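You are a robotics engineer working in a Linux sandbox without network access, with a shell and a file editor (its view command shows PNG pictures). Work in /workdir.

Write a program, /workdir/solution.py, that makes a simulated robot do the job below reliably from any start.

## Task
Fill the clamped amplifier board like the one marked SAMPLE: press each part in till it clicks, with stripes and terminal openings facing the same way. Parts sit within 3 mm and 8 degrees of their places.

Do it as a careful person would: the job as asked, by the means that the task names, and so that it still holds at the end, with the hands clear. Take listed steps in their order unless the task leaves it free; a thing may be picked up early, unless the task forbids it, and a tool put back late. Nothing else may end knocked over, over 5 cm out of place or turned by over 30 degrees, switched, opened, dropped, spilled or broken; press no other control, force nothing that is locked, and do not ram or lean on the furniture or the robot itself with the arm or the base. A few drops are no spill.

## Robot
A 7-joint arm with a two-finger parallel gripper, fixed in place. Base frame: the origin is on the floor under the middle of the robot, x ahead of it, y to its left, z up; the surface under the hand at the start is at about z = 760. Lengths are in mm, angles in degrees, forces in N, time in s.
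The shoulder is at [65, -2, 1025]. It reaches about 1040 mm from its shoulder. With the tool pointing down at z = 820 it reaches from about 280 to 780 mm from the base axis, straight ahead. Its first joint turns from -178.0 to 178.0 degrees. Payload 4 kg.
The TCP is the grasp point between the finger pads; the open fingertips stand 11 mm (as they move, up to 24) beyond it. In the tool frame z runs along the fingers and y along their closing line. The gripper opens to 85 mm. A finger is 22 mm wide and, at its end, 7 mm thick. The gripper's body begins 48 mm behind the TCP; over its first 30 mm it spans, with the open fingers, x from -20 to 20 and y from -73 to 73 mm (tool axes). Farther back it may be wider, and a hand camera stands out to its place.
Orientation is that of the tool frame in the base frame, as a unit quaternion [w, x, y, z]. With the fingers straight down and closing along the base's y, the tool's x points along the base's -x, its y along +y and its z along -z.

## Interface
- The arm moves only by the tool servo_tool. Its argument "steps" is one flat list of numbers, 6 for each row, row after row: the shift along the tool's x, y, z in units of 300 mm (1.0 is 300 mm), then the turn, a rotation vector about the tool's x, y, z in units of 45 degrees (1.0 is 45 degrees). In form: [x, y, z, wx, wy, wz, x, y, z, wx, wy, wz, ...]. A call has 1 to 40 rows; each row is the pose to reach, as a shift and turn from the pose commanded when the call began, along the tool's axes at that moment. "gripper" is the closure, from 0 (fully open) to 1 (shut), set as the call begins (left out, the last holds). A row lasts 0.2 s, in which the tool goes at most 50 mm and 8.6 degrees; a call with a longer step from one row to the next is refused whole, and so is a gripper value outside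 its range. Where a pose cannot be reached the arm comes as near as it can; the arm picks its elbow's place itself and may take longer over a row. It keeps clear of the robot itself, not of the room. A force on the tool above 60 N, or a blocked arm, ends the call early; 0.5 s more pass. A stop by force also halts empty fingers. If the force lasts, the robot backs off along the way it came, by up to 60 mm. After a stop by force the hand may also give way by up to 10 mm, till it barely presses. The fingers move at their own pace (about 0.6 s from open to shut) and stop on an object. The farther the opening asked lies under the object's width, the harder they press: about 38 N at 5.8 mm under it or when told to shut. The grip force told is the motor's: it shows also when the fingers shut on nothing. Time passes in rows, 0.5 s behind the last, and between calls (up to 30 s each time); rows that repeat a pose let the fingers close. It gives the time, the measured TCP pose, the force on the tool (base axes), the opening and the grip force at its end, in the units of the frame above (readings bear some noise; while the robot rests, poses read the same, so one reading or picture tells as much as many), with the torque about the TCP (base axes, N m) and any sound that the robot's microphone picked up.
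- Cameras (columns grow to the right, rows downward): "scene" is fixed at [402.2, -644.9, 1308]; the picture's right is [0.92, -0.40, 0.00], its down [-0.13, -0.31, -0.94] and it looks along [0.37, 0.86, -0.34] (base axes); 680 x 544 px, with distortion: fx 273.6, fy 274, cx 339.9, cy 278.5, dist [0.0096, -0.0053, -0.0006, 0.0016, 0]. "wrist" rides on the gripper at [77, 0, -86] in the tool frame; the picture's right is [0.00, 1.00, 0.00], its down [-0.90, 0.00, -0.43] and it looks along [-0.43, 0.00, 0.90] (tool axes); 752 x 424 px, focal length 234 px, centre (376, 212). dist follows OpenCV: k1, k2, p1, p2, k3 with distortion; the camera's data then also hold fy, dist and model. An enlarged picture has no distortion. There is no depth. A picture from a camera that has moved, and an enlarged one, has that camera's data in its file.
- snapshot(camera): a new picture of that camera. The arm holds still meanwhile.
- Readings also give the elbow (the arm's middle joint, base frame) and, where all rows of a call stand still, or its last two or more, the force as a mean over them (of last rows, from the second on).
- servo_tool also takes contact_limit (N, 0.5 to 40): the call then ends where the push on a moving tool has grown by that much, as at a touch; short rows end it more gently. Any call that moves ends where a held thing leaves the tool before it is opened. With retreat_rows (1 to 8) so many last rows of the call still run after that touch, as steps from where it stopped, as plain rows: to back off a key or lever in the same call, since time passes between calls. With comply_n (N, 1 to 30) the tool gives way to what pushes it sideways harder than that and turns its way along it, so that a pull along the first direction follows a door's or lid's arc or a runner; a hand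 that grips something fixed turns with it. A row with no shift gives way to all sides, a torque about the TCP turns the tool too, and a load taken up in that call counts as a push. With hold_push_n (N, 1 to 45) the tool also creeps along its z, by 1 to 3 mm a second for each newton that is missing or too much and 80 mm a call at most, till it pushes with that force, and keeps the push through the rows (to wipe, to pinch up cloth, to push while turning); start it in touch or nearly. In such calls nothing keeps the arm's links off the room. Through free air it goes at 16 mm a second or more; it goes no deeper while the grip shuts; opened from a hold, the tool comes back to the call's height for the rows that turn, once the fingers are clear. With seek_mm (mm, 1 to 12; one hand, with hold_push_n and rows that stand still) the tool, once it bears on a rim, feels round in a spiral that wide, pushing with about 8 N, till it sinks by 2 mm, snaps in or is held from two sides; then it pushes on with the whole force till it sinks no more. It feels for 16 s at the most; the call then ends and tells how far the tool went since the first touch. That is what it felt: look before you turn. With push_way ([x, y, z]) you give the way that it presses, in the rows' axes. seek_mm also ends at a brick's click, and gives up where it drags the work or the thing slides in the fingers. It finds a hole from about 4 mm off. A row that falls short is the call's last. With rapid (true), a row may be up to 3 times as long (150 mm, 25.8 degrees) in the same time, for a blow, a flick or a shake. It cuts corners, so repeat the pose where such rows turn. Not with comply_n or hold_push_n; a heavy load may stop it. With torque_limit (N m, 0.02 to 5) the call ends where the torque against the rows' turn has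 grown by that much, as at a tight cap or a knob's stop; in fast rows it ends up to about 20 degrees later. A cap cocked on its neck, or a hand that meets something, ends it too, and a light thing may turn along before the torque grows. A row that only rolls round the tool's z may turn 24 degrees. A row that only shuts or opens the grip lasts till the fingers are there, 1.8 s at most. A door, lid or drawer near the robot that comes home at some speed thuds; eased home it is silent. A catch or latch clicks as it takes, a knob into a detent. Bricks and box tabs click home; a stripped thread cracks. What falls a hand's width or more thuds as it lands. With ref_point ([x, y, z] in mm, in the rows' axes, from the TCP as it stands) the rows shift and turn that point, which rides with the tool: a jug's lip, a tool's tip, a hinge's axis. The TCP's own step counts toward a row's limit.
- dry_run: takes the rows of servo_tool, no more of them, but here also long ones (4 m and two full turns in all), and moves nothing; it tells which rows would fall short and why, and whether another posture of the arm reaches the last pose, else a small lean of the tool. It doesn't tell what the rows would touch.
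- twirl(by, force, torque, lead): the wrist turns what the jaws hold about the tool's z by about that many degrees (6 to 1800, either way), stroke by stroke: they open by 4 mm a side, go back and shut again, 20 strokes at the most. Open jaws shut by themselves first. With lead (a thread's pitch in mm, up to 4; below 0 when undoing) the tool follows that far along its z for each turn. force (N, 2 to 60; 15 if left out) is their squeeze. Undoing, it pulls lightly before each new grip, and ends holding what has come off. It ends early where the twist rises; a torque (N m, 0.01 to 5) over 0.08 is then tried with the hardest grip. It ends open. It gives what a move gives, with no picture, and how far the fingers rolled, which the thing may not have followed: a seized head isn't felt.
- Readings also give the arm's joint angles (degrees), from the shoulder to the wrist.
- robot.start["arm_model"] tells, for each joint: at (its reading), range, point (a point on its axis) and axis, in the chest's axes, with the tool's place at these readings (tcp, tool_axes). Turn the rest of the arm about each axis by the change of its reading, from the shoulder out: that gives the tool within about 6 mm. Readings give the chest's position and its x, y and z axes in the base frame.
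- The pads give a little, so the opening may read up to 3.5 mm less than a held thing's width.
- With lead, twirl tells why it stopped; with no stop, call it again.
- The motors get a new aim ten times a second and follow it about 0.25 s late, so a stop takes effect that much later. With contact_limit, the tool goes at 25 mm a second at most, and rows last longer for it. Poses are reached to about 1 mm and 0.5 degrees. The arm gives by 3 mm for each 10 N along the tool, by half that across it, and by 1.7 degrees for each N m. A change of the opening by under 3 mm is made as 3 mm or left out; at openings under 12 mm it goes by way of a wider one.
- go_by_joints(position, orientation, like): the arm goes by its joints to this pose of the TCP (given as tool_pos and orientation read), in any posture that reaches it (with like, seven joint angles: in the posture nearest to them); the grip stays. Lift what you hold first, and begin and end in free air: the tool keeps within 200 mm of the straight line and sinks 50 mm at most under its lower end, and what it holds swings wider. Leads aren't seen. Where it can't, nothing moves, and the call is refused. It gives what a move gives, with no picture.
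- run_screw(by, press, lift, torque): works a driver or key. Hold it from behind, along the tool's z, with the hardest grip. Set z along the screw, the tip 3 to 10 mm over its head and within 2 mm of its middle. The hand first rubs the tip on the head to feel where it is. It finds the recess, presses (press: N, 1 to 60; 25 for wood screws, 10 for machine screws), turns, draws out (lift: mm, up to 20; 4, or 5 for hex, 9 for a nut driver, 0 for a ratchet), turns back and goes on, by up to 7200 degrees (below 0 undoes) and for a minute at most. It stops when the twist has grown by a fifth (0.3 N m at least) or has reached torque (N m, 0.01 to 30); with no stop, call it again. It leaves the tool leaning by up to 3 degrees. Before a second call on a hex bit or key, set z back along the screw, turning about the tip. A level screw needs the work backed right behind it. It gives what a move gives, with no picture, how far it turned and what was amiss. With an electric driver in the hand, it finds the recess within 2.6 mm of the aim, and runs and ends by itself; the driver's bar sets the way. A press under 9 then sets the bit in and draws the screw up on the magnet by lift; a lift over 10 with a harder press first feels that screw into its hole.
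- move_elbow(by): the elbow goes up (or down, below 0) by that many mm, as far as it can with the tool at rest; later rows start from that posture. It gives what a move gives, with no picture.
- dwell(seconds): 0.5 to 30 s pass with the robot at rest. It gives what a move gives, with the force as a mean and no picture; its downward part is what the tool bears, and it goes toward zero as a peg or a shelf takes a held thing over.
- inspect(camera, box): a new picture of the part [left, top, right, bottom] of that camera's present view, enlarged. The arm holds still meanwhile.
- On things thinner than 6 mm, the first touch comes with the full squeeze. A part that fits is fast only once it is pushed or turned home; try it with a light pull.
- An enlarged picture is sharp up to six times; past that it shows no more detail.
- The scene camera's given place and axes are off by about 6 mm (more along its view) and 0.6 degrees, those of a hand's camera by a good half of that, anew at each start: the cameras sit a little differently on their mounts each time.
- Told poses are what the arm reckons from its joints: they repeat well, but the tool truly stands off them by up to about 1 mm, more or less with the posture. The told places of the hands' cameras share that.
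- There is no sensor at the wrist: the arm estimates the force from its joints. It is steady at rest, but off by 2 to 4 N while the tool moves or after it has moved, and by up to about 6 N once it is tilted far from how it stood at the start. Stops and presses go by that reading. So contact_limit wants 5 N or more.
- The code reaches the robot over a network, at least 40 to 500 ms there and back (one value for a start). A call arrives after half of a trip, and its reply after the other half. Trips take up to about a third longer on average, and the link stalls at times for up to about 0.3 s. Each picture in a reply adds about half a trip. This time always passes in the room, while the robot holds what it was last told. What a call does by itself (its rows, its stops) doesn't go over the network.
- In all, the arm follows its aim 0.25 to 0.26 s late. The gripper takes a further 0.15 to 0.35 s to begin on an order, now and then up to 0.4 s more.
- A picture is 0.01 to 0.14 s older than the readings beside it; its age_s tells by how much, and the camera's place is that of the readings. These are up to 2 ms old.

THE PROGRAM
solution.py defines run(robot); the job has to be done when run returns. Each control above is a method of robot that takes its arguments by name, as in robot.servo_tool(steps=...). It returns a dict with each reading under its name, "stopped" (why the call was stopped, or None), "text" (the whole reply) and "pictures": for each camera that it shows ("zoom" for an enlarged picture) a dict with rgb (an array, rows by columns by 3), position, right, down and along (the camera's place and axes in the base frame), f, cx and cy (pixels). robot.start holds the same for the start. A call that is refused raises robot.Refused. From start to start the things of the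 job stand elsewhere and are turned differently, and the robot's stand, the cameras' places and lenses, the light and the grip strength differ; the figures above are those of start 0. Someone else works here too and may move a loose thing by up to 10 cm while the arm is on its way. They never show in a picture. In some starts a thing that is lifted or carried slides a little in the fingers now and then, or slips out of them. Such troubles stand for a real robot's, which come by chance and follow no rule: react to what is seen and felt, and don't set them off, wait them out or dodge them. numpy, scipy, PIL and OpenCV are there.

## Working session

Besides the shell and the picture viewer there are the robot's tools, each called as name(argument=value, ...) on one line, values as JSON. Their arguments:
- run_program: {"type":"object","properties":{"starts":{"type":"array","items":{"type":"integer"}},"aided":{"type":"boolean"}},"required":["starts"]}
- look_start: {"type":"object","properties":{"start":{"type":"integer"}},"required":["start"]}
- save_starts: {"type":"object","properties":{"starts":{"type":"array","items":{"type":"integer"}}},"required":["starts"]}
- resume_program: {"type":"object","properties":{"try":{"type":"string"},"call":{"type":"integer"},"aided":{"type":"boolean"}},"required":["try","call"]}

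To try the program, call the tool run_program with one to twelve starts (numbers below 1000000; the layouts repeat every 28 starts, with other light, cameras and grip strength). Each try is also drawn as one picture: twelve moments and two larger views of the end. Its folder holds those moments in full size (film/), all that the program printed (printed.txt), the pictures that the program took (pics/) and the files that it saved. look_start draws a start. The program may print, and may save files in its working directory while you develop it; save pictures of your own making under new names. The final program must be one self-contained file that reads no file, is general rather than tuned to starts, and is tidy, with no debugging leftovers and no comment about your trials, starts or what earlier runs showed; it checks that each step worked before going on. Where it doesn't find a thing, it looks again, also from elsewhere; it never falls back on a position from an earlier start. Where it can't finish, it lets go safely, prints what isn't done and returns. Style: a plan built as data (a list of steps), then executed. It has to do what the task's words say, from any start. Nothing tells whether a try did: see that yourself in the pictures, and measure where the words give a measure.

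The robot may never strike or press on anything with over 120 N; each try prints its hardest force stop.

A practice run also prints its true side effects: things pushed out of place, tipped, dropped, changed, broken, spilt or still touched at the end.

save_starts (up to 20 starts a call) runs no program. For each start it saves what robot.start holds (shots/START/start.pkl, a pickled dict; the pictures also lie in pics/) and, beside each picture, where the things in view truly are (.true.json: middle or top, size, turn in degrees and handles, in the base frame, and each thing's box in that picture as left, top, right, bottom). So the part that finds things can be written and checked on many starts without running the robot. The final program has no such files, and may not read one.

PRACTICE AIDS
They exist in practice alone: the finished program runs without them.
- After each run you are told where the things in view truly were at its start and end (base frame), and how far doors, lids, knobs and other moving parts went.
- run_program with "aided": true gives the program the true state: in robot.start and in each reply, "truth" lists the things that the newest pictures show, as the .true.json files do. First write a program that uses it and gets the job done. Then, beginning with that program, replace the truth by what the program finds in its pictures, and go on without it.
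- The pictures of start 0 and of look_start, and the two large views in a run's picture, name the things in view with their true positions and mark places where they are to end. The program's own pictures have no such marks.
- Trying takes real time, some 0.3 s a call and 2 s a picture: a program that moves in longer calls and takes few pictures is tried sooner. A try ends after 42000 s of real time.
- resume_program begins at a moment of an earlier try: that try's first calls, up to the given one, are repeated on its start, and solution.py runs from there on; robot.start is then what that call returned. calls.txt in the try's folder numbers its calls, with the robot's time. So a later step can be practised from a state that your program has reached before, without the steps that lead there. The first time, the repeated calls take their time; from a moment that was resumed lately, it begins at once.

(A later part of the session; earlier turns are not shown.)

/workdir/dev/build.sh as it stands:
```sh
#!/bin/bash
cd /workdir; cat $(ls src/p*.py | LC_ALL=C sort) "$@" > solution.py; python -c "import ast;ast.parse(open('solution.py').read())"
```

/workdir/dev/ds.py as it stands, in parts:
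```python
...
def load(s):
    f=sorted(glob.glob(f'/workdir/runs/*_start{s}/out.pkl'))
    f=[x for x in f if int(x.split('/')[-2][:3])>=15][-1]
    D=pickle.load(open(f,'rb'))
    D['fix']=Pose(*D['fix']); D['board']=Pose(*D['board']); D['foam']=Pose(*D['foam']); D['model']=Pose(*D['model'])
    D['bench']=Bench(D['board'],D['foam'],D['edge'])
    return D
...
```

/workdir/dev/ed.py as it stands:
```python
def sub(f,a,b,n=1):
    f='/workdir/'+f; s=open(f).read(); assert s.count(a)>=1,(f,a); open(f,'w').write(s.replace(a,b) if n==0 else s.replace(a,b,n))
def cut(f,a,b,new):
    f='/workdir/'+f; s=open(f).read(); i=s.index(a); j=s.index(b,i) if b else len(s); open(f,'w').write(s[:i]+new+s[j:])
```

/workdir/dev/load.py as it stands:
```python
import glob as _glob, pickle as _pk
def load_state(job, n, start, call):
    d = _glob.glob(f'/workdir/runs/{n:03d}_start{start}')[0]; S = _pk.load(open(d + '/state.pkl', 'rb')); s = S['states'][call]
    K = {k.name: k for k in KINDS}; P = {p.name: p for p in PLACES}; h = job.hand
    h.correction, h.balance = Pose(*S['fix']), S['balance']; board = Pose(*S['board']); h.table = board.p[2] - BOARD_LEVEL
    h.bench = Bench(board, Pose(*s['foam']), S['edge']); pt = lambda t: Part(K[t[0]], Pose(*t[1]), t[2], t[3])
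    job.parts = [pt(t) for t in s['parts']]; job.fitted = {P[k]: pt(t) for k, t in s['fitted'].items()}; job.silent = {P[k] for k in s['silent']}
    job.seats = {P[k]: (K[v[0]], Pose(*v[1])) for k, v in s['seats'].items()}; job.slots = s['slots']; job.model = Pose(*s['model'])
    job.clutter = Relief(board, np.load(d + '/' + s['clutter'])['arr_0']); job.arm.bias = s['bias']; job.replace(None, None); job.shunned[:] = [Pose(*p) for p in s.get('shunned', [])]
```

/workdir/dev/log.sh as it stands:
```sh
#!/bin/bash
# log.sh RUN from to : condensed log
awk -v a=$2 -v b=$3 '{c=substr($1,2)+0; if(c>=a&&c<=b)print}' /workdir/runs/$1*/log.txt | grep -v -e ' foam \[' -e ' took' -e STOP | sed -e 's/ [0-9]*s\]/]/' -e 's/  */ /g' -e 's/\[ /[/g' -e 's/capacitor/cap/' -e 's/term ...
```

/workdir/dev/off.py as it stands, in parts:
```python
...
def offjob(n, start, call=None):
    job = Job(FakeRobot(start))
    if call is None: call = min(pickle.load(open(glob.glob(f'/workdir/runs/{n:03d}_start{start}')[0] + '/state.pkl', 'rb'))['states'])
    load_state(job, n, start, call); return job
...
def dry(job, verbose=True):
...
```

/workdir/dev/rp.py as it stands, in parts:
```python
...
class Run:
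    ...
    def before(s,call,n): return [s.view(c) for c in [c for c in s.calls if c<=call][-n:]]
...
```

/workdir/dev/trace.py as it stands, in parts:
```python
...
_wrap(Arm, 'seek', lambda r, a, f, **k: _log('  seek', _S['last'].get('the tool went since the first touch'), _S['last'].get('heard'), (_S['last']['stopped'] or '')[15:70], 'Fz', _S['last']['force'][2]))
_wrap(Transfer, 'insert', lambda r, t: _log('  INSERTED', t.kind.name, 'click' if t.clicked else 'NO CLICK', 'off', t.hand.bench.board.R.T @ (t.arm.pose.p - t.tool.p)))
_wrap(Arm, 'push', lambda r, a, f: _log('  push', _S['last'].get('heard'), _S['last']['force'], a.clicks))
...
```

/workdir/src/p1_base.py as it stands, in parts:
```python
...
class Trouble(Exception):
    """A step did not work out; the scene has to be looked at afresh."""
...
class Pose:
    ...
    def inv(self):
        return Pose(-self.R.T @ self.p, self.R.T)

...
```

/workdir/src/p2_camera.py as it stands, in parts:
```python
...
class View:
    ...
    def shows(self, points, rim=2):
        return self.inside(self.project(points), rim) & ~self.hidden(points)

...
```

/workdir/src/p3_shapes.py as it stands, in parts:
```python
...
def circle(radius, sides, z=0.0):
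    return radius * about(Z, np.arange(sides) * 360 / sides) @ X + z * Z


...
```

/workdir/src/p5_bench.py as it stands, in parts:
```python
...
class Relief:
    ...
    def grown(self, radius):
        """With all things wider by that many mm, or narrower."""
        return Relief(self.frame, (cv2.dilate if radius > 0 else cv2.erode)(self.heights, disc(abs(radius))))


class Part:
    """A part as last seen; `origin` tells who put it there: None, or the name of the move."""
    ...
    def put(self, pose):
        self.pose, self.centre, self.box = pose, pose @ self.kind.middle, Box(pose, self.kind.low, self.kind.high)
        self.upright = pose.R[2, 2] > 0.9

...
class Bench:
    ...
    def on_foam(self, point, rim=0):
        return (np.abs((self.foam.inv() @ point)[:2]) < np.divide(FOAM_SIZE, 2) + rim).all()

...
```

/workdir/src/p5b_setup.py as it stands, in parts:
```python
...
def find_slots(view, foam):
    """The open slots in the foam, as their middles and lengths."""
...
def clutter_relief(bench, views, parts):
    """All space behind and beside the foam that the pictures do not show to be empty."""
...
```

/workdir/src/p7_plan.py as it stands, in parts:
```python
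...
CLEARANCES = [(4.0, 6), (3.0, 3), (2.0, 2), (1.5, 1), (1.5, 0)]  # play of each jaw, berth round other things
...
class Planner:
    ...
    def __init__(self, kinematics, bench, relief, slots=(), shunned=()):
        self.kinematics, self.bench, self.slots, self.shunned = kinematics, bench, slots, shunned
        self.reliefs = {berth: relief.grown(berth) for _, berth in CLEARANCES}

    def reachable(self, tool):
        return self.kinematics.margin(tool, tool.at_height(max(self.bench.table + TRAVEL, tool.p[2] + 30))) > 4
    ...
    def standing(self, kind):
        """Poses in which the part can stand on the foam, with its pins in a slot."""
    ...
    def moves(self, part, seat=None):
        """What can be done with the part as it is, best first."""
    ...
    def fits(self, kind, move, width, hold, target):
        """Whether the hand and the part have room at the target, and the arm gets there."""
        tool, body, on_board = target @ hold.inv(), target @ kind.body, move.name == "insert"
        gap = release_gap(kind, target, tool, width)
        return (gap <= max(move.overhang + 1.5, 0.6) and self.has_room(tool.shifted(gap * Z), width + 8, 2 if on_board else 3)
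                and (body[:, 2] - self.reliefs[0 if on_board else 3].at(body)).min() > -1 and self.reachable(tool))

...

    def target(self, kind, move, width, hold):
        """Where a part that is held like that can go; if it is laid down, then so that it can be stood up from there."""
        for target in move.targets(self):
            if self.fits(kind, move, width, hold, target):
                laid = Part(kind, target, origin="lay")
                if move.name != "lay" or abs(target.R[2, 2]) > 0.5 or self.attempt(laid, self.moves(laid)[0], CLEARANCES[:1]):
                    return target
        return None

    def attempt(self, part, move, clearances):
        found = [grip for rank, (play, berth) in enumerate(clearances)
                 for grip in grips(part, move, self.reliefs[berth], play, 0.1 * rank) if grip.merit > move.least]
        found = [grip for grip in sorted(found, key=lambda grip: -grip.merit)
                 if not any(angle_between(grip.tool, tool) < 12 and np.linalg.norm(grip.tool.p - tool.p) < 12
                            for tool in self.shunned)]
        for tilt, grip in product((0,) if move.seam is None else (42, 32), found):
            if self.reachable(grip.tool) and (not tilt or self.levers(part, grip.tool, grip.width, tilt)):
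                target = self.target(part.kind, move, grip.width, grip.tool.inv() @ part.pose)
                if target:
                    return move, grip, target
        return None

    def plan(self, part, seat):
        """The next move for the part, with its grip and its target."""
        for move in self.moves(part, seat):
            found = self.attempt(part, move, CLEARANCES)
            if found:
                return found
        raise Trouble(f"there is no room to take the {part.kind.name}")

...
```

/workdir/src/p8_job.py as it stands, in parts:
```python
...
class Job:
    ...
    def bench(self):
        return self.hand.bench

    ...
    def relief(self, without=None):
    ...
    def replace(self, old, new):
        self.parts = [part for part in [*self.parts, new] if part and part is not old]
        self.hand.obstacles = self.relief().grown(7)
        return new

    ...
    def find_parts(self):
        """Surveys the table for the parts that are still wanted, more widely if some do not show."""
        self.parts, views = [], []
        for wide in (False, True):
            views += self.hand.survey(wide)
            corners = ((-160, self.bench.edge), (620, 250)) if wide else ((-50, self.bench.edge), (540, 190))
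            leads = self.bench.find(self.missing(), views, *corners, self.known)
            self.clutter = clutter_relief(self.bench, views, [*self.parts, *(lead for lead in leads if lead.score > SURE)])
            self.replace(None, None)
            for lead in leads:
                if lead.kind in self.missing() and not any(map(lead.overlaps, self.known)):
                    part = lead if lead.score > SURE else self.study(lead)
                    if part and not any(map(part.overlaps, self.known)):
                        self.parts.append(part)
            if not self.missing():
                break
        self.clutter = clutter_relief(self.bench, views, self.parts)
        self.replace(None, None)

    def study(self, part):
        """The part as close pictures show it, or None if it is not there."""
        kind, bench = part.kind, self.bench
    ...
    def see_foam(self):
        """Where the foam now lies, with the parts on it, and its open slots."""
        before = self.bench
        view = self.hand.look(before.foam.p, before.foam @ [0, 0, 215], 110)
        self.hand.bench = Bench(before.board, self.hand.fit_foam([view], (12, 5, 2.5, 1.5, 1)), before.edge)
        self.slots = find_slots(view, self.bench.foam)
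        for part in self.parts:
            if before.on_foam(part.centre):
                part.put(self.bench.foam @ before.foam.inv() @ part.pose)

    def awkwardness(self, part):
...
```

```bash
cd /workdir; cat > /tmp/e.py <<'E'
exec(open('/workdir/dev/ed.py').read())
sub('src/p7_plan.py','''        self.reliefs = {berth: relief.grown(berth) for _, berth in CLEARANCES}
''','''        self.reliefs = {berth: relief.grown(berth) for _, berth in CLEARANCES}
        self.verdicts = {}
''')
cut('src/p7_plan.py','''    def target(self, kind, move, width, hold):''','''    def attempt(''','''    def leads_on(self, kind, pose):
        """Whether a part that is laid down like that can be stood up from there."""
        key = pose.p.tobytes() + pose.R.tobytes()
        if key not in self.verdicts:
            laid = Part(kind, pose, origin="lay")
            self.verdicts[key] = abs(pose.R[2, 2]) > 0.5 or self.attempt(laid, self.moves(laid)[0], CLEARANCES[:1])
        return self.verdicts[key]

    def target(self, kind, move, width, hold):
        """Where a part that is held like that can go."""
        for target in move.targets(self):
            if self.fits(kind, move, width, hold, target) and (move.name != "lay" or self.leads_on(kind, target)):
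                return target
        return None

''')
sub('src/p7_plan.py','''product((0,) if move.seam is None else (42, 32), found):''','''product((0,) if move.seam is None else (42, 32), found[:60]):''')
sub('src/p7_plan.py','''        for move in self.moves(part, seat):
            found = self.attempt(part, move, CLEARANCES)''','''        if not part.upright and not self.standing(part.kind):
            raise Trouble(f"there is no slot for the {part.kind.name}")
        for move in self.moves(part, seat):
            found = self.attempt(part, move, CLEARANCES)''')
sub('src/p8_job.py','''        self.slots = find_slots(view, self.bench.foam)
        for part in self.parts:
            if before.on_foam(part.centre):
                part.put(self.bench.foam @ before.foam.inv() @ part.pose)
''','''        shift = self.bench.foam @ before.foam.inv()
        self.slots = [(shift @ middle, length) for middle, length in self.slots]
        self.note_slots(view)
        for part in self.parts:
            if before.on_foam(part.centre):
                part.put(shift @ part.pose)

    def note_slots(self, view):
        fresh = find_slots(view, self.bench.foam)
        self.slots = fresh + [(middle, length) for middle, length in self.slots
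                              if not view.shows(middle + circle(length / 2 + 5, 8), 4).all()
                              and all(np.linalg.norm(middle - other) > 12 for other, _ in fresh)]
''')
sub('src/p8_job.py','''        self.clutter = clutter_relief(self.bench, views, self.parts)
        self.replace(None, None)
''','''        self.clutter = clutter_relief(self.bench, views, self.parts)
        self.replace(None, None)
        for view in sorted(views, key=lambda view: -np.linalg.norm(view.pose.p - self.bench.foam.p)):
            self.note_slots(view)
''')
E
python3 /tmp/e.py
cat > /tmp/a.py <<'E'
exec(open('/workdir/dev/off.py').read())
job=offjob(23,3,91); job.slots=pickle.load(open('runs/023_start3/state.pkl','rb'))['states'][209]['slots']; print(dry(job))
E
timeout 500 python3 /tmp/a.py
```

```text
0 VOL knob [-54. -15.   6.] tilt 0: insert(0,0.86) 3s
0 C7 film capacitor [ 130. -127.   -9.] tilt 90: lay(0,0.87) stand(64,0.22) insert(0,0.80) 3s
0 K1 relay [160.  25.  -6.] tilt 90: lay(15,0.72) stand(64,0.35) insert(0,0.81) 3s
0 C8 film capacitor [189.  86.  -9.] tilt 90: lay(30,0.33) stand(55,-0.01) insert(0,0.69) 3s
0 L1 choke [  13. -138.   -6.] tilt 90: lay(0,0.99) stand(64,0.46) insert(0,0.84) 4s
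0 J1 terminal block [  70. -122.   -8.] tilt 90: lay(0,0.90) stand(64,0.23) insert(0,0.80) 3s
0 C5 purple capacitor [229. -78.  -8.] tilt 90: lay(30,0.35) stand(64,0.37) insert(0,0.87) 4s
0 C1 large capacitor [233.  63.  -2.] tilt 90: lay(30,-0.16) stand(55,0.49) insert(0,0.93) 4s
0 J2 terminal block [ -68. -103.   -8.] tilt 90: lay(0,0.78) stand(64,0.23) insert(0,0.80) 3s
0 L2 choke [ 19. 102.  -5.] tilt 90: lay(0,0.57) stand(64,0.46) insert(0,0.84) 4s
0 K2 relay [-120.  -83.    7.] tilt 79: lay(4,0.82) stand(64,0.35) insert(0,0.81) 3s
0 HS1 heat sink [236. -21.  -3.] tilt 90: lay(30,-0.07) stand(55,0.42) insert(0,0.60) 3s
0 BASS knob [-141.   76.   -7.] tilt 0: insert(0,0.74) 3s
0 C3 green capacitor [85. 97. -4.] tilt 118: lay(15,0.42) stand(45,0.29) insert(0,0.87) 4s
0 C4 green capacitor [-128.   10.   -8.] tilt 90: lay(0,0.49) stand(64,0.38) insert(0,0.87) 4s
0 C2 large capacitor [-176.  -75.    3.] tilt 90: lay(0,0.66) stand(64,0.52) insert(0,0.93) 4s
0 F2 blue fuse [172. -20. -11.] tilt 90: lay(0,0.47) stand(64,-0.02) insert(0,0.73) 3s
0 F1 red fuse [136. -76. -12.] tilt 90: lay(0,0.26) stand(64,-0.02) insert(0,0.73) 3s
0 C6 purple capacitor [-90.  19.  10.] tilt 0: stand*(0,0.83) insert(0,0.87) 11s
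[]
```

```bash
cd /workdir; sed -i 's/^CAP = 6/CAP = 8/' dev/trace.py; dev/build.sh dev/trace.py; python3 -c "import solution"; rm -f log.txt
```

```text
(no output)
```

run_program(starts=[3,0], aided=true)

```text
start 3: the program ran to its end; ended at 2430 s after 1050 calls; force stops 0; side effects: pcb fuse blue is still touched; picture: runs/024_start3/film.png
truly, at the start (base frame, mm): red plug fuse middle [675.0, 52.0, 763.0], turned 88.0 degrees; blue plug fuse middle [740.0, 67.0, 763.0], turned 88.0 degrees; yellow film capacitor middle [635.0, 19.0, 765.0], turned 116.0 degrees; yellow film capacitor middle [827.0, 130.0, 765.0], turned 119.0 degrees; grey terminal block middle [597.0, 63.0, 766.0], turned 150.0 degrees; grey terminal block middle [514.0, 177.0, 766.0], turned -51.0 degrees; orange relay middle [767.0, 110.0, 768.0], turned -46.0 degrees; orange relay middle [490.0, 225.0, 779.0], turned 71.0 degrees; copper choke middle [548.0, 92.0, 769.0], turned -53.0 degrees; copper choke middle [721.0, 260.0, 769.0], turned -36.0 degrees; slim green capacitor middle [547.0, 297.0, 766.0], turned 122.0 degrees; slim green capacitor middle [761.0, 209.0, 771.0], turned 23.0 degrees; slim purple capacitor middle [583.0, 278.0, 782.0], turned 137.0 degrees; slim purple capacitor middle [745.0, -15.0, 766.0], turned -21.0 degrees; heat sink middle [787.0, 19.0, 771.0], turned 156.0 degrees; large black capacitor middle [456.0, 268.0, 777.0], turned -144.0 degrees
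truly, at the end (base frame, mm): red plug fuse middle [675.0, 52.0, 763.0], turned 88.0 degrees; blue plug fuse middle [636.0, 209.0, 776.0], turned -18.0 degrees; yellow film capacitor middle [498.0, 358.0, 788.0], turned -45.0 degrees; yellow film capacitor middle [516.0, 339.0, 788.0], turned 135.0 degrees; grey terminal block middle [361.0, 433.0, 788.0], turned -45.0 degrees; grey terminal block middle [438.0, 357.0, 788.0], turned -45.0 degrees; orange relay middle [801.0, 65.0, 768.0], turned -46.0 degrees; orange relay middle [462.0, 236.0, 771.0], turned 62.0 degrees; copper choke middle [520.0, 395.0, 789.0], turned -46.0 degrees; copper choke middle [543.0, 372.0, 789.0], turned -47.0 degrees; slim green capacitor middle [429.0, 427.0, 790.0], turned -45.0 degrees; slim green capacitor middle [781.0, 210.0, 767.0], turned -23.0 degrees; slim purple capacitor middle [588.0, 276.0, 782.0], turned 134.0 degrees; slim purple capacitor middle [446.0, 409.0, 790.0], turned -45.0 degrees; heat sink middle [487.0, 428.0, 795.0], turned -45.0 degrees; large black capacitor middle [453.0, 462.0, 798.0], turned -44.0 degrees
fit K1: the relay is no longer where it was
fit K1: the arm was stopped on its way: it fell short
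fit C5: the arm was stopped on its way: stopped in row 9: the held thing left the tool; the commanded pose is now the measured one
fit HS1: the arm was stopped on its way: it fell short
fit C3: the arm was stopped on its way: it fell short
fit C4: the arm was stopped on its way: it fell short
fit C4: the arm was stopped on its way: it fell short
END fitted 13 real s 2636 {'serv': 2106, 'snap': 1, 'insp': 215, 'move': 39, 'go_b': 12} troubles 8

start 0: the program did not end by itself; ended at 1314 s after 567 calls; force stops 0; side effects: none; picture: runs/024_start0/film.png
truly, at the start (base frame, mm): red plug fuse middle [477.0, 108.0, 763.0], turned 71.0 degrees; blue plug fuse middle [560.0, 38.0, 763.0], turned -37.0 degrees; yellow film capacitor middle [570.0, 2.0, 765.0], turned -20.0 degrees; yellow film capacitor middle [624.0, 283.0, 765.0], turned 42.0 degrees; grey terminal block middle [576.0, 326.0, 766.0], turned 21.0 degrees; grey terminal block middle [517.0, 58.0, 766.0], turned 167.0 degrees; orange relay middle [692.0, 70.0, 768.0], turned -157.0 degrees; orange relay middle [765.0, 136.0, 768.0], turned 28.0 degrees; copper choke middle [783.0, 66.0, 769.0], turned 125.0 degrees; copper choke middle [391.0, 221.0, 769.0], turned -158.0 degrees; slim green capacitor middle [452.0, 203.0, 766.0], turned 113.0 degrees; slim green capacitor middle [693.0, -37.0, 766.0], turned -77.0 degrees; slim purple capacitor middle [726.0, 180.0, 766.0], turned 111.0 degrees; slim purple capacitor middle [428.0, 195.0, 766.0], turned -45.0 degrees; heat sink middle [627.0, -25.0, 771.0], turned 90.0 degrees; large black capacitor middle [699.0, 247.0, 773.0], turned 52.0 degrees
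truly, at the end (base frame, mm): red plug fuse middle [477.0, 108.0, 763.0], turned 71.0 degrees; blue plug fuse middle [560.0, 38.0, 763.0], turned -37.0 degrees; yellow film capacitor middle [570.0, 2.0, 765.0], turned -20.0 degrees; grey terminal block middle [519.0, 154.0, 784.0], turned -46.0 degrees; orange relay middle [689.0, 70.0, 768.0], turned -162.0 degrees; orange relay middle [765.0, 136.0, 768.0], turned 28.0 degrees; copper choke middle [709.0, 66.0, 769.0], turned 149.0 degrees; copper choke middle [485.0, 359.0, 789.0], turned -45.0 degrees; slim green capacitor middle [452.0, 202.0, 766.0], turned 113.0 degrees; slim green capacitor middle [394.0, 391.0, 790.0], turned -45.0 degrees; slim purple capacitor middle [428.0, 195.0, 766.0], turned -45.0 degrees; heat sink middle [627.0, -25.0, 771.0], turned 90.0 degrees; large black capacitor middle [699.0, 247.0, 773.0], turned 52.0 degrees; large black capacitor middle [389.0, 456.0, 798.0], turned -44.0 degrees; ribbed silver knob middle [489.0, 126.0, 768.0], turned 133.0 degrees; ribbed silver knob middle [732.0, 114.0, 767.0], turned -47.0 degrees
find the parts: the arm was stopped on its way: it fell short
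fit L1: the choke is no longer where it was
fit J1: the terminal block is no longer where it was
fit J1: a place is out of the camera's reach
fit HS1: there is no room to take the heat sink
fit HS1: there is no room to take the heat sink
```

```bash
cd /workdir; tail -5 runs/024_start0/printed.txt; ls runs/024_start0; dev/log.sh 024_start3 85 1100 | grep -v -e "hover [01]\.[6-9]" -e "hover 1" | sed -e 's/ERR/E/' -e 's/ yaw / y/' -e 's/ tilt / t/g' -e 's/in hand shift/ih/' -e 's/ moved / m/' -e 's/study //' -e 's/ merit / m/' -e 's/INSERTED/INS/' | cut -c1-110
```

```text
fit L1: the choke is no longer where it was
fit J1: the terminal block is no longer where it was
fit J1: a place is out of the camera's reach
fit HS1: there is no room to take the heat sink
fit HS1: there is no room to take the heat sink
calls.txt
clutter159.npz
clutter324.npz
clutter540.npz
film
film.png
log.txt
pics
printed.txt
solution.py
[88] heat sink at [236.9 -17.6 -3.7] t90 s1.03 m1.1 3 E [-0.8 -1.2 -0.8] y-0 t90
[92] green cap at [84.7 98.7 -4.3] t117 s0.67 m0.2 1 E [-0.4 -0.4 -0.1] y-1 t118
[92] found 19 missing [] low []
[92] == VOL
[98] knob at [-54.6 -14.2 5.9] t0 s0.87 m0.9 22
[98] PLAN insert knob lean 0 w 16.0 m0.83
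[101] L 0.3
[105] ih [-0.1 0. -0.1] turn -0.0 
[107] L 2.2 touch
[108] seek [0.1, -0.2, -5.8] None sank
[109] ih [0.3 -0. -4.3] turn 7.0 
[109] INS knob NO CLICK off [0.7 -1. 0.4]
[113] L 3.2 touch
[114] push snap [-9.8, -11.3, 45.3] 1
[115] == C7
[121] film cap at [132. -125.8 -9.6] t91 s0.87 m0.6 1 E [-0. -0.7 -0.6] y-0 t90
[121] PLAN lay film cap lean 1 w 18.0 m0.83
[125] L -0.2
[129] L -1.8
[140] film cap at [-14. 0.6 3.6] t90 s0.78 m2.5 1 E [0.5 0. -0.5] y-0 t90
[140] PLAN stand film cap lean 64 w 18.0 m0.14
[143] L 0.0
[147] ih [-0. 0. -0.] turn 0.0 E [1.2 -0.8 1.1] y1 t0
[149] L -0.9
[156] film cap at [47.4 -23. 6. ] t1 s0.93 m1.6 1 E [-0. -0.9 -1.2] y0 t0
[156] PLAN insert film cap lean 1 w 10.0 m0.81
[159] L -0.4
[163] ih [0. 0.1 0. ] turn -0.0 E [-1. 0.8 1.9] y-0 t0
[165] L 1.1 touch
[166] seek [0.2, -0.1, -1.0] snap sank
[166] INS film cap click off [0.7 0.1 -0.1]
[168] == K1
[174] relay at [156.5 25.6 -6. ] t90 s0.88 m0.5 1 E [0.5 -0.3 -0.1] y-0 t90
[174] PLAN lay relay lean 15 w 20.0 m0.74
[177] TROUBLE the relay is no longer where it was J [11. 59. 18. 56. -30. 58. 55.]
[186] NOT FOUND relay at [156.5 25.6 -6. ] t90 s0.88 
[220] term at [69.2 -122.8 -8. ] t90 s0.75 m0.3 1 E [0.1 -1.1 -0.1] y-0 t90
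[225] green cap at [-131.1 7. -7.7] t90 s0.75 m0.4 2 E [-0.7 -0.8 0.2] y-0 t90
[229] large cap at [-177.4 -79.3 3. ] t90 s0.69 m0.6 2 E [0.9 -0.8 -0.1] y0 t90
[233] choke at [12.4 -139.3 -5.1] t90 s0.86 m0.4 179 E [0.5 -1.5 -0.2] y89 t90
[237] term at [-69.8 -105. -8.3] t89 s0.63 m0.2 1 E [1.3 0.2 -0.4] y1 t90
[241] green cap at [87.6 98.6 -4.6] t114 s0.68 m0.2 1 E [0.1 -0.5 -0.5] y-1 t115
[247] heat sink at [219.1 198.9 12.1] t103 s0.46 m18.7 165
[247] found 17 missing [] low ['heat sink at [219.1 198.9 12.1] t103 s0.46']
[247] == K1
[253] relay at [210.9 16.8 -6. ] t90 s0.91 m0.3 2 E [0.5 -0.2 -0.1] y0 t90
[253] PLAN lay relay lean 15 w 22.0 m0.01
[256] TROUBLE it fell short J [6. 70. 30. 2. -33. 106. -26.]
[265] relay at [210.8 16.8 -6. ] t90 s0.93 m0.0 0 E [0.5 -0.2 -0.1] y0 t90
[265] == C8
[271] film cap at [184.7 84.4 -9. ] t90 s0.91 m0.0 0 E [-0.8 -1.6 -0.1] y-1 t90
[271] PLAN lay film cap lean 30 w 18.0 m0.01
[274] L -0.4
[278] L -0.9 touch
[286] film cap at [-10.2 -5.2 3.9] t91 s0.81 m2.4 1 E [0.1 -1. -0.2] y0 t90
[286] PLAN stand film cap lean 64 w 18.0 m0.14
[289] L -0.3
[293] ih [0. 0.1 0. ] turn -0.0 E [1. -0.5 0.6] y-1 t0
[295] L -0.1
[303] film cap at [49. -24.3 5.8] t1 s0.90 m1.8 179 E [0.6 -0.9 -1.4] y1 t0
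[303] PLAN insert film cap lean 1 w 10.0 m0.80
[307] L -0.1
[311] ih [-0.1 0.1 -0.1] turn 0.0 E [-1.3 0.8 2.2] y-0 t1
[313] L 0.9 touch
[314] seek [-0.1, -0.5, -1.0] snap sank
[314] INS film cap click off [0.6 -0.3 -0.4]
[316] == L1
[322] choke at [11.9 -140.4 -5.6] t90 s0.86 m0.6 0 E [0.7 -1.3 -0.7] y84 t90
[322] PLAN stand choke lean 55 w 18.0 m0.40
[325] L -0.0
[329] ih [0. -0.1 0. ] turn -0.0 E [-0.9 0.3 1.5] y1 t0
[331] L -0.6
[337] choke at [0.9 18.5 7.9] t0 s1.15 m1.3 0 E [1. -0.3 -1.2] y1 t0
[337] PLAN insert choke lean 0 w 18.0 m0.87
[340] L 0.2
[344] ih [-0.2 0. -0.2] turn 0.0 E [-0.9 -0. 1.6] y1 t0
[346] L 4.3 touch
[347] seek [0.0, -0.2, -1.1] snap sank
[347] INS choke click off [0.4 -0.2 0.4]
[349] == J1
[356] term at [68.7 -124.6 -8.1] t90 s0.75 m0.2 0 E [-0.1 -1.2 -0.2] y-0 t90
[356] PLAN lay term lean 0 w 20.0 m0.90
[360] L -0.3
[364] L -1.3 touch
[374] term at [-12.8 -1.2 4.6] t91 s0.58 m2.0 1 E [1. 0.6 -0.5] y-1 t90
[374] PLAN stand term lean 64 w 20.0 m0.16
[377] L 0.1
[381] ih [0.1 -0. 0.1] turn 0.0 E [1.2 -0.5 1.2] y0 t1
[383] L -0.6
[393] term at [47.5 -24.8 7. ] t0 s0.64 m0.7 0 E [0.9 -0.6 -0.1] y-0 t0
[393] PLAN insert term lean 0 w 12.0 m0.82
[397] L -0.3
[401] ih [0.3 0.1 0.2] turn 0.0 E [0. 0.8 0.6] y0 t0
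[403] L 2.2 touch
[404] seek [-0.3, 0.1, -1.0] snap sank
[404] INS term click off [-0.7 0.1 1. ]
[406] == C5
[413] purple cap at [226.9 -78.7 -7.5] t90 s0.86 m0.0 0 E [0.5 -1. 0.4] y90 t90
[413] PLAN lay purple cap lean 30 w 13.0 m0.49
[417] L -0.1
[422] L -1.0 touch
[433] purple cap at [13.8 -1.9 5.1] t90 s0.75 m3.1 33 E [0.7 -0. -0. ] y1 t90
[433] PLAN stand purple cap lean 64 w 13.0 m0.28
[437] L -0.1
[441] ih [-0. 0.1 -0. ] turn -0.0 E [-0.3 -0.3 1.2] y0 t1
[443] L -0.9
[449] purple cap at [-1.2 19.7 9.2] t1 s0.87 m1.1 1 E [1.1 0.1 -0.9] y0 t0
[449] PLAN insert purple cap lean 0 w 13.0 m0.87
[452] L 0.5
[455] TROUBLE stopped in row 9: the held thing left the tool; the commanded pose is now the measured one J [41
[464] NOT FOUND purple cap at [-1.6 19.1 9.2] t1 s1.00 
[498] green cap at [93.5 110.8 -7.6] t90 s0.70 m0.3 146 E [0.3 -1.4 -0.7] y1 t90
[502] large cap at [-179. -79.4 3.2] t90 s0.71 m0.5 1 E [1.2 -0.5 0.1] y0 t90
[508] NOT FOUND large cap at [-132.6 182.7 2.9] t106 s0.52 
[516] NOT FOUND large cap at [-283.4 156.6 -1. ] t88 s0.36 
[564] found 14 missing [] low []
[564] == C5
[570] purple cap at [-43.3 1.8 5.5] t89 s0.63 m1.9 11 E [0.5 0.4 -0.7] y-1 t90
[570] PLAN lay purple cap lean 0 w 13.0 m0.98
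[572] hover 0.53 shift [-0.3 0.1 0. ]
[573] L -0.4
[577] L -0.8 touch
[586] purple cap at [11.5 -2.6 5.4] t90 s0.68 m1.9 7 E [0.4 -0.4 -0.8] y-1 t90
[586] PLAN stand purple cap lean 64 w 13.0 m0.30
[589] hover 0.56 shift [0.3 0.1 -0. ]
[590] L 0.2
[594] ih [0. -0. 0.] turn 0.0 E [0.8 -0.9 1.4] y-12 t0
[596] L -0.8
[602] purple cap at [-0.5 18.7 10. ] t0 s0.96 m0.2 12 E [0.9 -0.6 -0.1] y0 t0
[602] PLAN insert purple cap lean 0 w 13.0 m0.87
[606] L -0.4
[610] ih [0.2 0. 0.1] turn 0.0 E [-1.1 0.5 0.1] y0 t0
[612] L 2.6 touch
[613] seek [-0.2, -0.4, -4.7] snap sank
[613] INS purple cap click off [-0. -0.4 -2.1]
[615] == C1
[621] large cap at [230.1 61.7 -1.5] t90 s0.89 m0.7 1
[621] PLAN stand large cap lean 50 w 25.0 m0.47
[624] L 0.0
[628] ih [0.5 -0. 0.4] turn 0.0 
[630] L 3.7 touch
[633] L 2.7 touch
[639] large cap at [48.8 -23.1 17.4] t1 s0.72 m0.6 1
[639] PLAN insert large cap lean 0 w 25.0 m0.93
[642] L 0.5
[646] ih [0.3 -0.1 0.2] turn 0.0 
[648] L 2.1 touch
[649] seek [0.4, -0.2, -1.4] snap sank
[649] INS large cap click off [0.4 0.3 0.6]
[651] == J2
[657] term at [-70.3 -106.1 -8.2] t90 s0.82 m0.1 2 E [1.2 0.3 -0.3] y0 t90
[657] PLAN lay term lean 0 w 20.0 m0.86
[660] L -0.2
[664] L -1.4 touch
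[674] term at [-12.8 -1.7 4.4] t93 s0.48 m2.4 3 E [1.1 -0.4 -0.5] y-0 t90
[674] PLAN stand term lean 64 w 20.0 m0.12
[677] L -0.2
[681] ih [0.3 -0. 0.2] turn -0.0 E [0.6 -1. 0.3] y-0 t3
[683] L 3.4 touch
[686] L -0.8
[693] term at [48.1 -26.2 6.9] t0 s0.67 m1.5 0 E [0.8 -0.7 -0.2] y0 t0
[693] PLAN insert term lean 0 w 12.0 m0.81
[696] L -0.1
[700] ih [-0.1 0.1 -0. ] turn 0.0 E [-0. 0.6 1.2] y-0 t1
[702] L 1.6 touch
[703] seek [-0.2, 0.1, -1.0] snap sank
[703] INS term click off [-0.2 -0.1 0.4]
[705] == L2
[711] choke at [15.2 99.8 -5.5] t90 s0.91 m0.2 2 E [0.3 -1.1 -0.6] y20 t90
[711] PLAN lay choke lean 0 w 25.2 m0.55
[714] L -0.5
[718] L -1.0 touch
[726] choke at [12.9 -5.4 7.5] t90 s0.86 m2.2 14 E [0.6 0.3 -0.6] y0 t90
[726] PLAN stand choke lean 64 w 18.0 m0.42
[729] L 0.2
[733] ih [0.1 -0.1 0.1] turn 0.0 E [1.7 -0.1 0.8] y2 t0
[735] L -1.0
[741] choke at [1.5 18.6 8.6] t0 s1.16 m0.6 0 E [0.1 -0.5 -0.5] y2 t0
[741] PLAN insert choke lean 0 w 18.0 m0.86
[744] L -0.0
[748] ih [-0. 0.1 -0. ] turn 0.0 E [-0.3 0.5 0.1] y2 t0
[750] L 2.4 touch
[751] seek [0.3, -0.1, -1.9] snap sank
[751] INS choke click off [0. -0.3 0.1]
[753] == HS1
[759] heat sink at [233.3 -21.1 -4.4] t90 s0.99 m3.1 5 E [-0.9 -1.2 -1.5] y-0 t90
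[759] PLAN lay heat sink lean 15 w 40.0 m0.60
[762] L -0.2
[766] L 2.9 touch
[776] heat sink at [-12.8 -0.8 9.2] t90 s0.64 m2.2 1 E [1.1 0. -0.9] y-0 t90
[776] PLAN stand heat sink lean 64 w 40.0 m0.38
[780] L 0.1
[784] ih [0.3 0.1 0.3] turn -0.0 E [1.1 -1. 1.3] y-0 t1
[786] L -1.1
[790] TROUBLE it fell short J [15. 68. -5. 3. 3. 92. 93.]
[793] == HS1
[797] heat sink at [74.7 60.8 14. ] t0 s0.71 m0.6 1 E [0.4 -1.4 -0.1] y0 t0
[797] PLAN insert heat sink lean 0 w 22.0 m0.63
[799] hover 0.58 shift [-0.2 0. -0. ]
[800] L -0.4
[804] ih [0.1 0.2 0.1] turn 0.0 E [-0.2 0.4 0.8] y0 t0
[806] L 2.2 touch
[807] seek [0.3, 0.2, -1.4] snap sank
[807] INS heat sink click off [0.2 -0. 0.6]
[809] == C3
[815] green cap at [94.9 110.4 -7.6] t90 s0.73 m0.0 0 E [0.3 -1.4 -0.7] y0 t90
[815] PLAN lay green cap lean 15 w 13.0 m0.43
[817] TROUBLE it fell short J [12. 70. -18. 1. 6. 101. 36.]
[826] green cap at [94.8 110.5 -7.6] t90 s0.72 m0.1 0 E [0.3 -1.3 -0.7] y0 t90
[826] == C3
[833] green cap at [-132.8 5.8 -7.7] t89 s0.76 m0.7 0 E [-0.7 -0.6 0.2] y4 t90
[833] PLAN lay green cap lean 0 w 26.6 m0.59
[837] L -0.2
[841] L -1.2 touch
[849] green cap at [13.1 -2. 5.2] t90 s0.68 m2.6 18 E [1.5 0.2 -0.9] y-0 t90
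[849] PLAN lay green cap lean 0 w 13.0 m0.98
[852] L 0.5
[856] L -1.3 touch
[867] green cap at [-13.6 -3.6 5.4] t90 s0.68 m1.9 18 E [0.6 0.3 -0.7] y4 t90
[867] PLAN stand green cap lean 64 w 13.0 m0.30
[871] L 0.1
[875] ih [0.1 0.1 0. ] turn -0.0 E [1.5 0.1 0.5] y1 t1
[877] L -0.6
[883] green cap at [-0.8 18.7 9.2] t0 s0.85 m0.9 1 E [0.3 -0.8 -0.9] y0 t0
[883] PLAN insert green cap lean 0 w 13.0 m0.87
[886] L 0.3
[890] ih [-0.3 0. -0.2] turn 0.0 E [-1. 0.7 0.7] y0 t0
[892] L 2.0 touch
[893] seek [0.0, -0.4, -4.1] None sank
[894] ih [0.1 -0. 0. ] turn -0.0 E [-0.7 0.9 3.7] y-0 t0
[894] INS green cap NO CLICK off [0.4 -0.2 -2.2]
[898] L 2.3 touch
[900] push None [-11.2, -14.2, 48.0] 11
[901] == BASS
[907] knob at [-144. 73.9 -7.9] t0 s0.92 m0.8 171
[907] PLAN insert knob lean 0 w 16.0 m0.72
[911] L 0.0
[915] ih [-0.2 0.1 -0.2] turn -0.0 
[917] L 1.5 touch
[918] seek [0.2, -0.8, -6.0] None sank
[919] ih [0.2 0.1 -6.1] turn -3.0 
[919] INS knob NO CLICK off [0.4 0.3 1.7]
[923] L 3.0 touch
[924] push snap [-8.4, -7.5, 45.2] 12
[925] == C4
[931] green cap at [95.2 111.2 -8.2] t90 s0.72 m0.8 1 E [0.5 -1. -1.3] y0 t90
[931] PLAN lay green cap lean 15 w 13.0 m0.38
[934] TROUBLE it fell short J [12. 69. -5. 2. -6. 101. 36.]
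[943] green cap at [95.2 111.2 -8.1] t90 s0.72 m0.1 1 E [0.5 -1.1 -1.2] y0 t90
[943] == C4
[949] green cap at [92.6 111.8 -7.6] t90 s0.71 m0.6 16 E [0.4 -1.3 -0.7] y0 t90
[949] PLAN lay green cap lean 15 w 13.0 m0.44
[951] TROUBLE it fell short J [12. 69. -7. 2. -4. 101. 36.]
[960] green cap at [92.5 111.8 -7.6] t90 s0.64 m0.1 157 E [0.3 -1.3 -0.7] y-179 t90
[960] == C2
[966] large cap at [-179.2 -80.6 3.3] t90 s0.70 m0.5 0 E [0.8 -0.1 0.2] y-0 t90
[966] PLAN lay large cap lean 0 w 41.6 m0.40
[969] L -0.0
[973] L -1.2
[981] large cap at [12.2 -1. 11. ] t90 s0.78 m1.6 40 E [0.7 -0.5 -0.1] y-2 t90
[981] PLAN lay large cap lean 0 w 25.0 m0.76
[984] L -0.0
[988] L -1.4 touch
[996] large cap at [0.6 -0.4 11. ] t90 s0.80 m1.5 1 E [1.3 0.9 -0.1] y1 t90
[996] PLAN stand large cap lean 64 w 25.0 m0.46
[999] L -0.1
[1003] ih [0.2 0.1 0.1] turn 0.0 E [1.2 -0.4 1.1] y0 t0
[1005] L -0.9
[1011] large cap at [47.4 -24.9 17. ] t0 s0.71 m0.8 0 E [0.2 -0.5 -1.1] y0 t0
[1011] PLAN insert large cap lean 0 w 25.0 m0.94
[1014] L -0.5
[1018] ih [0.3 0. 0.3] turn 0.0 E [0.3 0.4 0.5] y-0 t0
[1020] L 2.3 touch
[1021] seek [-0.4, 0.2, -1.5] snap sank
[1021] INS large cap click off [-0.3 0. 0.5]
[1023] == F2
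[1029] blue fuse at [169.1 -15.8 -11.8] t83 s0.83 m0.3 7 E [0.2 -0.4 -1.3] y-1 t90
[1029] PLAN lay blue fuse lean 1 w 19.0 m0.59
[1033] L -0.3
[1037] L -0.3 touch
[1046] blue fuse at [-14.1 2.6 2.3] t86 s0.72 m3.3 173 E [1.3 0.3 -0. ] y3 t90
[1046] PLAN lay blue fuse lean 6 w 19.0 m0.37
[1049] L -0.2
[1050] TROUBLE the blue fuse is not between the fingers J [40. 53. 34. 77. -29. 53. -110.]
```

```bash
cd /workdir; cat > dev/log.sh <<'E'
#!/bin/bash
# log.sh RUN from to : condensed log
awk -v a=$2 -v b=$3 '{c=substr($1,2)+0; if(c>=a&&c<=b)print}' /workdir/runs/$1*/log.txt | grep -v -e ' foam \[' -e ' took' -e STOP -e 'hover match [01]\.[5-9]' -e 'hover match 1' -e 'lower left -\?0\.[0-9]  ' | sed -e 's/ [0-9]*s\]/]/' -e 's/  */ /g' -e 's/\[ /[/g' -e 's/capacitor/cap/' -e 's/terminal block/term/' -e 's/the arm was stopped on its way: //' -e 's/ score / s/' -e 's/ match//' -e 's/ Fz.*//' -e 's/2: it sank.*/sank/' -e '/hover/s/ J .*//' -e 's/lower left/L/' -e 's/ open [0-9.]*//' -e 's/ERR/E/' -e 's/ yaw / y/' -e 's/ tilt / t/g' -e 's/in hand shift/ih/' -e 's/ moved / m/' -e 's/study //' -e 's/ merit / m/' -e 's/INSERTED/INS/' | cut -c1-125
E
dev/log.sh 024_start0 0 1100 | grep -v -e " ih " -e " seek " -e " L " ; tail -3 runs/024_start0/calls.txt; tail -3 runs/024_start0/log.txt | cut -c1-150; grep -A1 "^\[1049" runs/024_start3/log.txt | cut -c1-150; dmesg 2>/dev/null | tail -3
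```

```text
[24] sample l5 l6 h6 c6 c6 r7 b6 g6 p7 p5 g6 f7 f7 t4 r8 r10 t4 k7 k7
[56] TROUBLE it fell short J [19. 68. 33. 2. -19. 102. -61.]
[93] term at [-126.3 97.2 -8.9] t91 s0.64 m0.5 1 E [0.6 1.9 -1.1] y1 t90
[97] term at [17.8 -132.8 -8.5] t90 s0.73 m0.3 3 E [0.5 -0.5 -0.6] y0 t90
[103] NOT FOUND heat sink at [183.5 148.5 0.5] t180 s0.47 
[111] NOT FOUND heat sink at [136.7 144.4 0.5] t180 s0.36 
[159] found 19 missing [] low []
[159] == C1
[165] large cap at [197.2 -24.5 -2. ] t90 s0.90 m0.3 1
[165] PLAN lay large cap lean 0 w 25.0 m0.76
[181] large cap at [13.2 -1.8 10.6] t90 s0.74 m3.2 2
[181] PLAN stand large cap lean 64 w 25.0 m0.48
[202] large cap at [48.1 -23.2 16.8] t1 s0.74 m1.7 1
[202] PLAN insert large cap lean 0 w 25.0 m0.93
[211] INS large cap click off [-0.5 -0. 0.5]
[213] == C3
[219] green cap at [210.4 -74.9 -8.7] t90 s0.75 m1.3 1 E [0.6 -0.1 -0.9] y99 t90
[219] PLAN lay green cap lean 0 w 13.0 m0.98
[237] green cap at [-10.9 1.3 5.2] t90 s0.70 m2.2 17 E [0.9 1.2 -1. ] y1 t90
[237] PLAN stand green cap lean 50 w 13.0 m0.21
[252] green cap at [-0.1 18.4 9.5] t1 s0.71 m0.8 1 E [0.4 0.9 -0.6] y0 t0
[252] PLAN insert green cap lean 0 w 13.0 m0.88
[262] INS green cap click off [0.1 -0.3 -0.9]
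[264] == L1
[270] choke at [204.8 60. -5.9] t90 s0.91 m0.9 167 E [-0.1 1.6 -1.1] y-28 t90
[270] PLAN lay choke lean 15 w 24.2 m0.48
[273] TROUBLE the choke is no longer where it was J [9. 61. 20. 53. -31. 59. -132.]
[282] NOT FOUND choke at [204.8 60. -5.9] t90 s0.91 
[316] green cap at [-127.1 -74.9 -8.5] t90 s0.66 m0.8 29 E [-0.3 0.8 -0.7] y0 t90
[320] term at [-125.9 97.9 -8. ] t90 s0.65 m1.4 2 E [0.2 2.3 -0.2] y0 t90
[324] term at [19.2 -131.4 -9.1] t90 s0.73 m0.1 2 E [0.5 -0.3 -1.3] y0 t90
[324] found 17 missing [] low []
[324] == L1
[330] choke at [-184.6 -104.9 -6. ] t90 s0.90 m0.7 174 E [-0.1 0.5 -1.2] y-30 t90
[330] PLAN lay choke lean 0 w 18.0 m0.89
[346] choke at [13.7 0.9 7. ] t90 s0.75 m2.8 177 E [0.4 1.1 -1.2] y10 t90
[346] PLAN stand choke lean 64 w 18.0 m0.41
[361] choke at [0.6 19.2 8.4] t0 s1.16 m1.6 0 E [0.7 0.6 -0.7] y1 t0
[361] PLAN insert choke lean 0 w 18.0 m0.85
[371] INS choke click off [-0.5 -0.2 0.5]
[373] == J1
[380] term at [19.9 -131.9 -8.1] t90 s0.66 m1.1 0 E [0.4 -0.7 -0.2] y-0 t90
[380] PLAN lay term lean 0 w 20.0 m0.90
[398] term at [-14.5 -1. 4.3] t91 s0.46 m3.2 1 E [1.2 0.8 -0.9] y-0 t90
[398] PLAN stand term lean 64 w 20.0 m0.14
[401] TROUBLE the term is no longer where it was J [84. 70. 54. 107. 40. 22. -130.]
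[412] term at [-14.5 -1. 4.4] t90 s0.52 m0.1 0 E [1.2 0.8 -0.8] y-0 t90
[412] == J1
[420] term at [-13.8 -1.2 4.6] t90 s0.53 m0.7 0 E [1.3 0.7 -0.6] y-0 t90
[420] PLAN stand term lean 50 w 20.0 m0.07
[422] hover 0.22 shift [0.3 0.2 0. ]
[437] NOT FOUND term at [-47.9 -66.8 7.5] t0 s1.00 
[471] term at [-126.8 96. -8. ] t90 s0.67 m0.7 2 E [0.5 1.8 -0.2] y1 t90
[477] heat sink at [220.8 179. 10.5] t104 s0.47 m15.3 176
[531] NOT FOUND term at [-381. 45.9 17.2] t166 s0.40 
[537] NOT FOUND term at [-381.2 12.1 15.6] t171 s0.39 
[539] TROUBLE a place is out of the camera's reach J [17. 45. 4. 76. -6. 30. 5.]
[540] == HS1
[548] heat sink at [226.9 190.2 6.9] t159 s0.49 m13.1 176
[548] TROUBLE there is no room to take the heat sink J [15. 44. 8. 64. -8. 58. 9.]
[549] == HS1
[557] heat sink at [227.4 190.2 6.3] t159 s0.46 m1.1 0
[557] TROUBLE there is no room to take the heat sink J [17. 47. 6. 79. -10. 25. 9.]
[558] == C7
[564] film cap at [96.8 -139. -10.1] t90 s0.81 m0.9 1 E [1.3 1. -1.2] y0 t90
[564] PLAN lay film cap lean 1 w 18.0 m0.79
565 1309.6 s servo_tool
566 1309.8 s inspect
567 1314.0 s servo_tool
[564 1302s] study film capacitor at [  96.8 -139.   -10.1] tilt 90 score 0.81 moved 0.9 1 ERR [ 1.3  1.  -1.2] yaw 0 tilt 90
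[564 1302s] PLAN lay film capacitor lean 1 w 18.0 open 26.0 merit 0.79
[566 1310s]   hover match 0.89 shift [-0.1 -0.2  0. ] J [-3. 42. -6. 92.  6. 45. 65.]
[1049 2429s]   lower left -0.2  Fz 2.0 
[1050 2430s] TROUBLE the blue fuse is not between the fingers J [  40.   53.   34.   77.  -29.   53. -110.]
```

```bash
cd /workdir; ls -l --time-style=full-iso runs/024_start0/*.* runs/024_start3/*.* | awk '{print $5,$7,$9}'; cat /sys/fs/cgroup/memory.max /sys/fs/cgroup/memory.peak 2>/dev/null; cat /sys/fs/cgroup/memory.events 2>/dev/null; grep "^\[5[0-9][0-9] " runs/024_start3/log.txt | cut -c1-60 | head; du -sh runs; df -h /workdir | tail -1; uptime
```

```text
12347 00:00:00.000000000 runs/024_start0/calls.txt
20584 19:48:28.794608381 runs/024_start0/clutter159.npz
17832 19:56:04.718625045 runs/024_start0/clutter324.npz
22311 20:04:36.098643736 runs/024_start0/clutter540.npz
1192134 00:00:00.000000000 runs/024_start0/film.png
9206 20:05:34.286645862 runs/024_start0/log.txt
300 20:05:12.934645082 runs/024_start0/printed.txt
114148 19:42:17.244869468 runs/024_start0/solution.py
23655 00:00:00.000000000 runs/024_start3/calls.txt
18746 19:53:09.954618658 runs/024_start3/clutter247.npz
19450 20:05:53.410646561 runs/024_start3/clutter564.npz
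19722 19:45:52.990602687 runs/024_start3/clutter92.npz
1190218 00:00:00.000000000 runs/024_start3/film.png
28188 20:26:13.879130913 runs/024_start3/log.txt
546 20:26:13.922691170 runs/024_start3/printed.txt
426003 20:26:13.890691169 runs/024_start3/shots0.jpg
419926 20:26:13.894721272 runs/024_start3/shots1.jpg
414897 20:26:13.899281401 runs/024_start3/shots2.jpg
439699 20:26:13.903693291 runs/024_start3/shots3.jpg
483665 20:26:13.910691170 runs/024_start3/shots4.jpg
456357 20:26:13.914691170 runs/024_start3/shots5.jpg
114148 19:42:17.244869468 runs/024_start3/solution.py
275182 20:26:13.922691170 runs/024_start3/state.pkl
[502 1150s] study large capacitor at [-179.   -79.4    3.2] 
[508 1162s] study NOT FOUND large capacitor at [-132.6  182.
[516 1177s] study NOT FOUND large capacitor at [-283.4  156.
[564 1239s] found 14 missing [] low []
[564 1239s] == C5
[566 1262s] foam [274.4  -8.6  -7.6] -0.1 slots 15
[570 1268s] study purple capacitor at [-43.3   1.8   5.5] ti
[570 1268s] PLAN lay purple capacitor lean 0 w 13.0 open 21.
[572 1278s]   hover match 0.53 shift [-0.3  0.1  0. ] J [  4
[573 1282s]   lower left -0.4  Fz 0.9 
1.2G	runs
/dev/vda        252G  2.7G   79G   4% /
 20:29:02 up 11:07,  0 users,  load average: 0.00, 0.04, 0.11
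```

```bash
cd /workdir; cat > /tmp/a.py <<'E'
exec(open('/workdir/dev/rp.py').read())
import json
d='/workdir/runs/024_start0/pics/'
fs=sorted(glob.glob(d+'*_zoom.png'),key=lambda f:int(os.path.basename(f).split('_')[0]))
print(len(fs),[os.path.basename(f)[:3] for f in fs if 385<int(os.path.basename(f).split('_')[0])<470])
E
python3 /tmp/a.py; sed -n 395,437p runs/024_start0/calls.txt | grep inspect | tr '\n' ';'; dev/log.sh 024_start0 398 440
```

```text
228 ['387', '390', '392', '395', '400', '406', '408', '410', '416', '423', '426', '428', '432', '441', '443', '445', '447', '450', '458', '460', '462', '464', '466', '468']
396 958.0 s inspect;398 963.2 s inspect;401 972.5 s inspect;408 987.4 s inspect;410 990.2 s inspect;412 993.9 s inspect;414 997.1 s inspect;416 1000.0 s inspect;418 1003.1 s inspect;420 1006.7 s inspect;422 1014.2 s inspect;427 1027.2 s inspect;433 1040.9 s inspect;435 1044.9 s inspect;437 1048.5 s inspect;[398] term at [-14.5 -1. 4.3] t91 s0.46 m3.2 1 E [1.2 0.8 -0.9] y-0 t90
[398] PLAN stand term lean 64 w 20.0 m0.14
[401] TROUBLE the term is no longer where it was J [84. 70. 54. 107. 40. 22. -130.]
[412] term at [-14.5 -1. 4.4] t90 s0.52 m0.1 0 E [1.2 0.8 -0.8] y-0 t90
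[412] == J1
[420] term at [-13.8 -1.2 4.6] t90 s0.53 m0.7 0 E [1.3 0.7 -0.6] y-0 t90
[420] PLAN stand term lean 50 w 20.0 m0.07
[422] hover 0.22 shift [0.3 0.2 0. ]
[427] ih [0.2 -0. 0.2] turn -0.0 E [2. 0.1 1.5] y1 t1
[429] L 3.1
[437] NOT FOUND term at [-47.9 -66.8 7.5] t0 s1.00 
```

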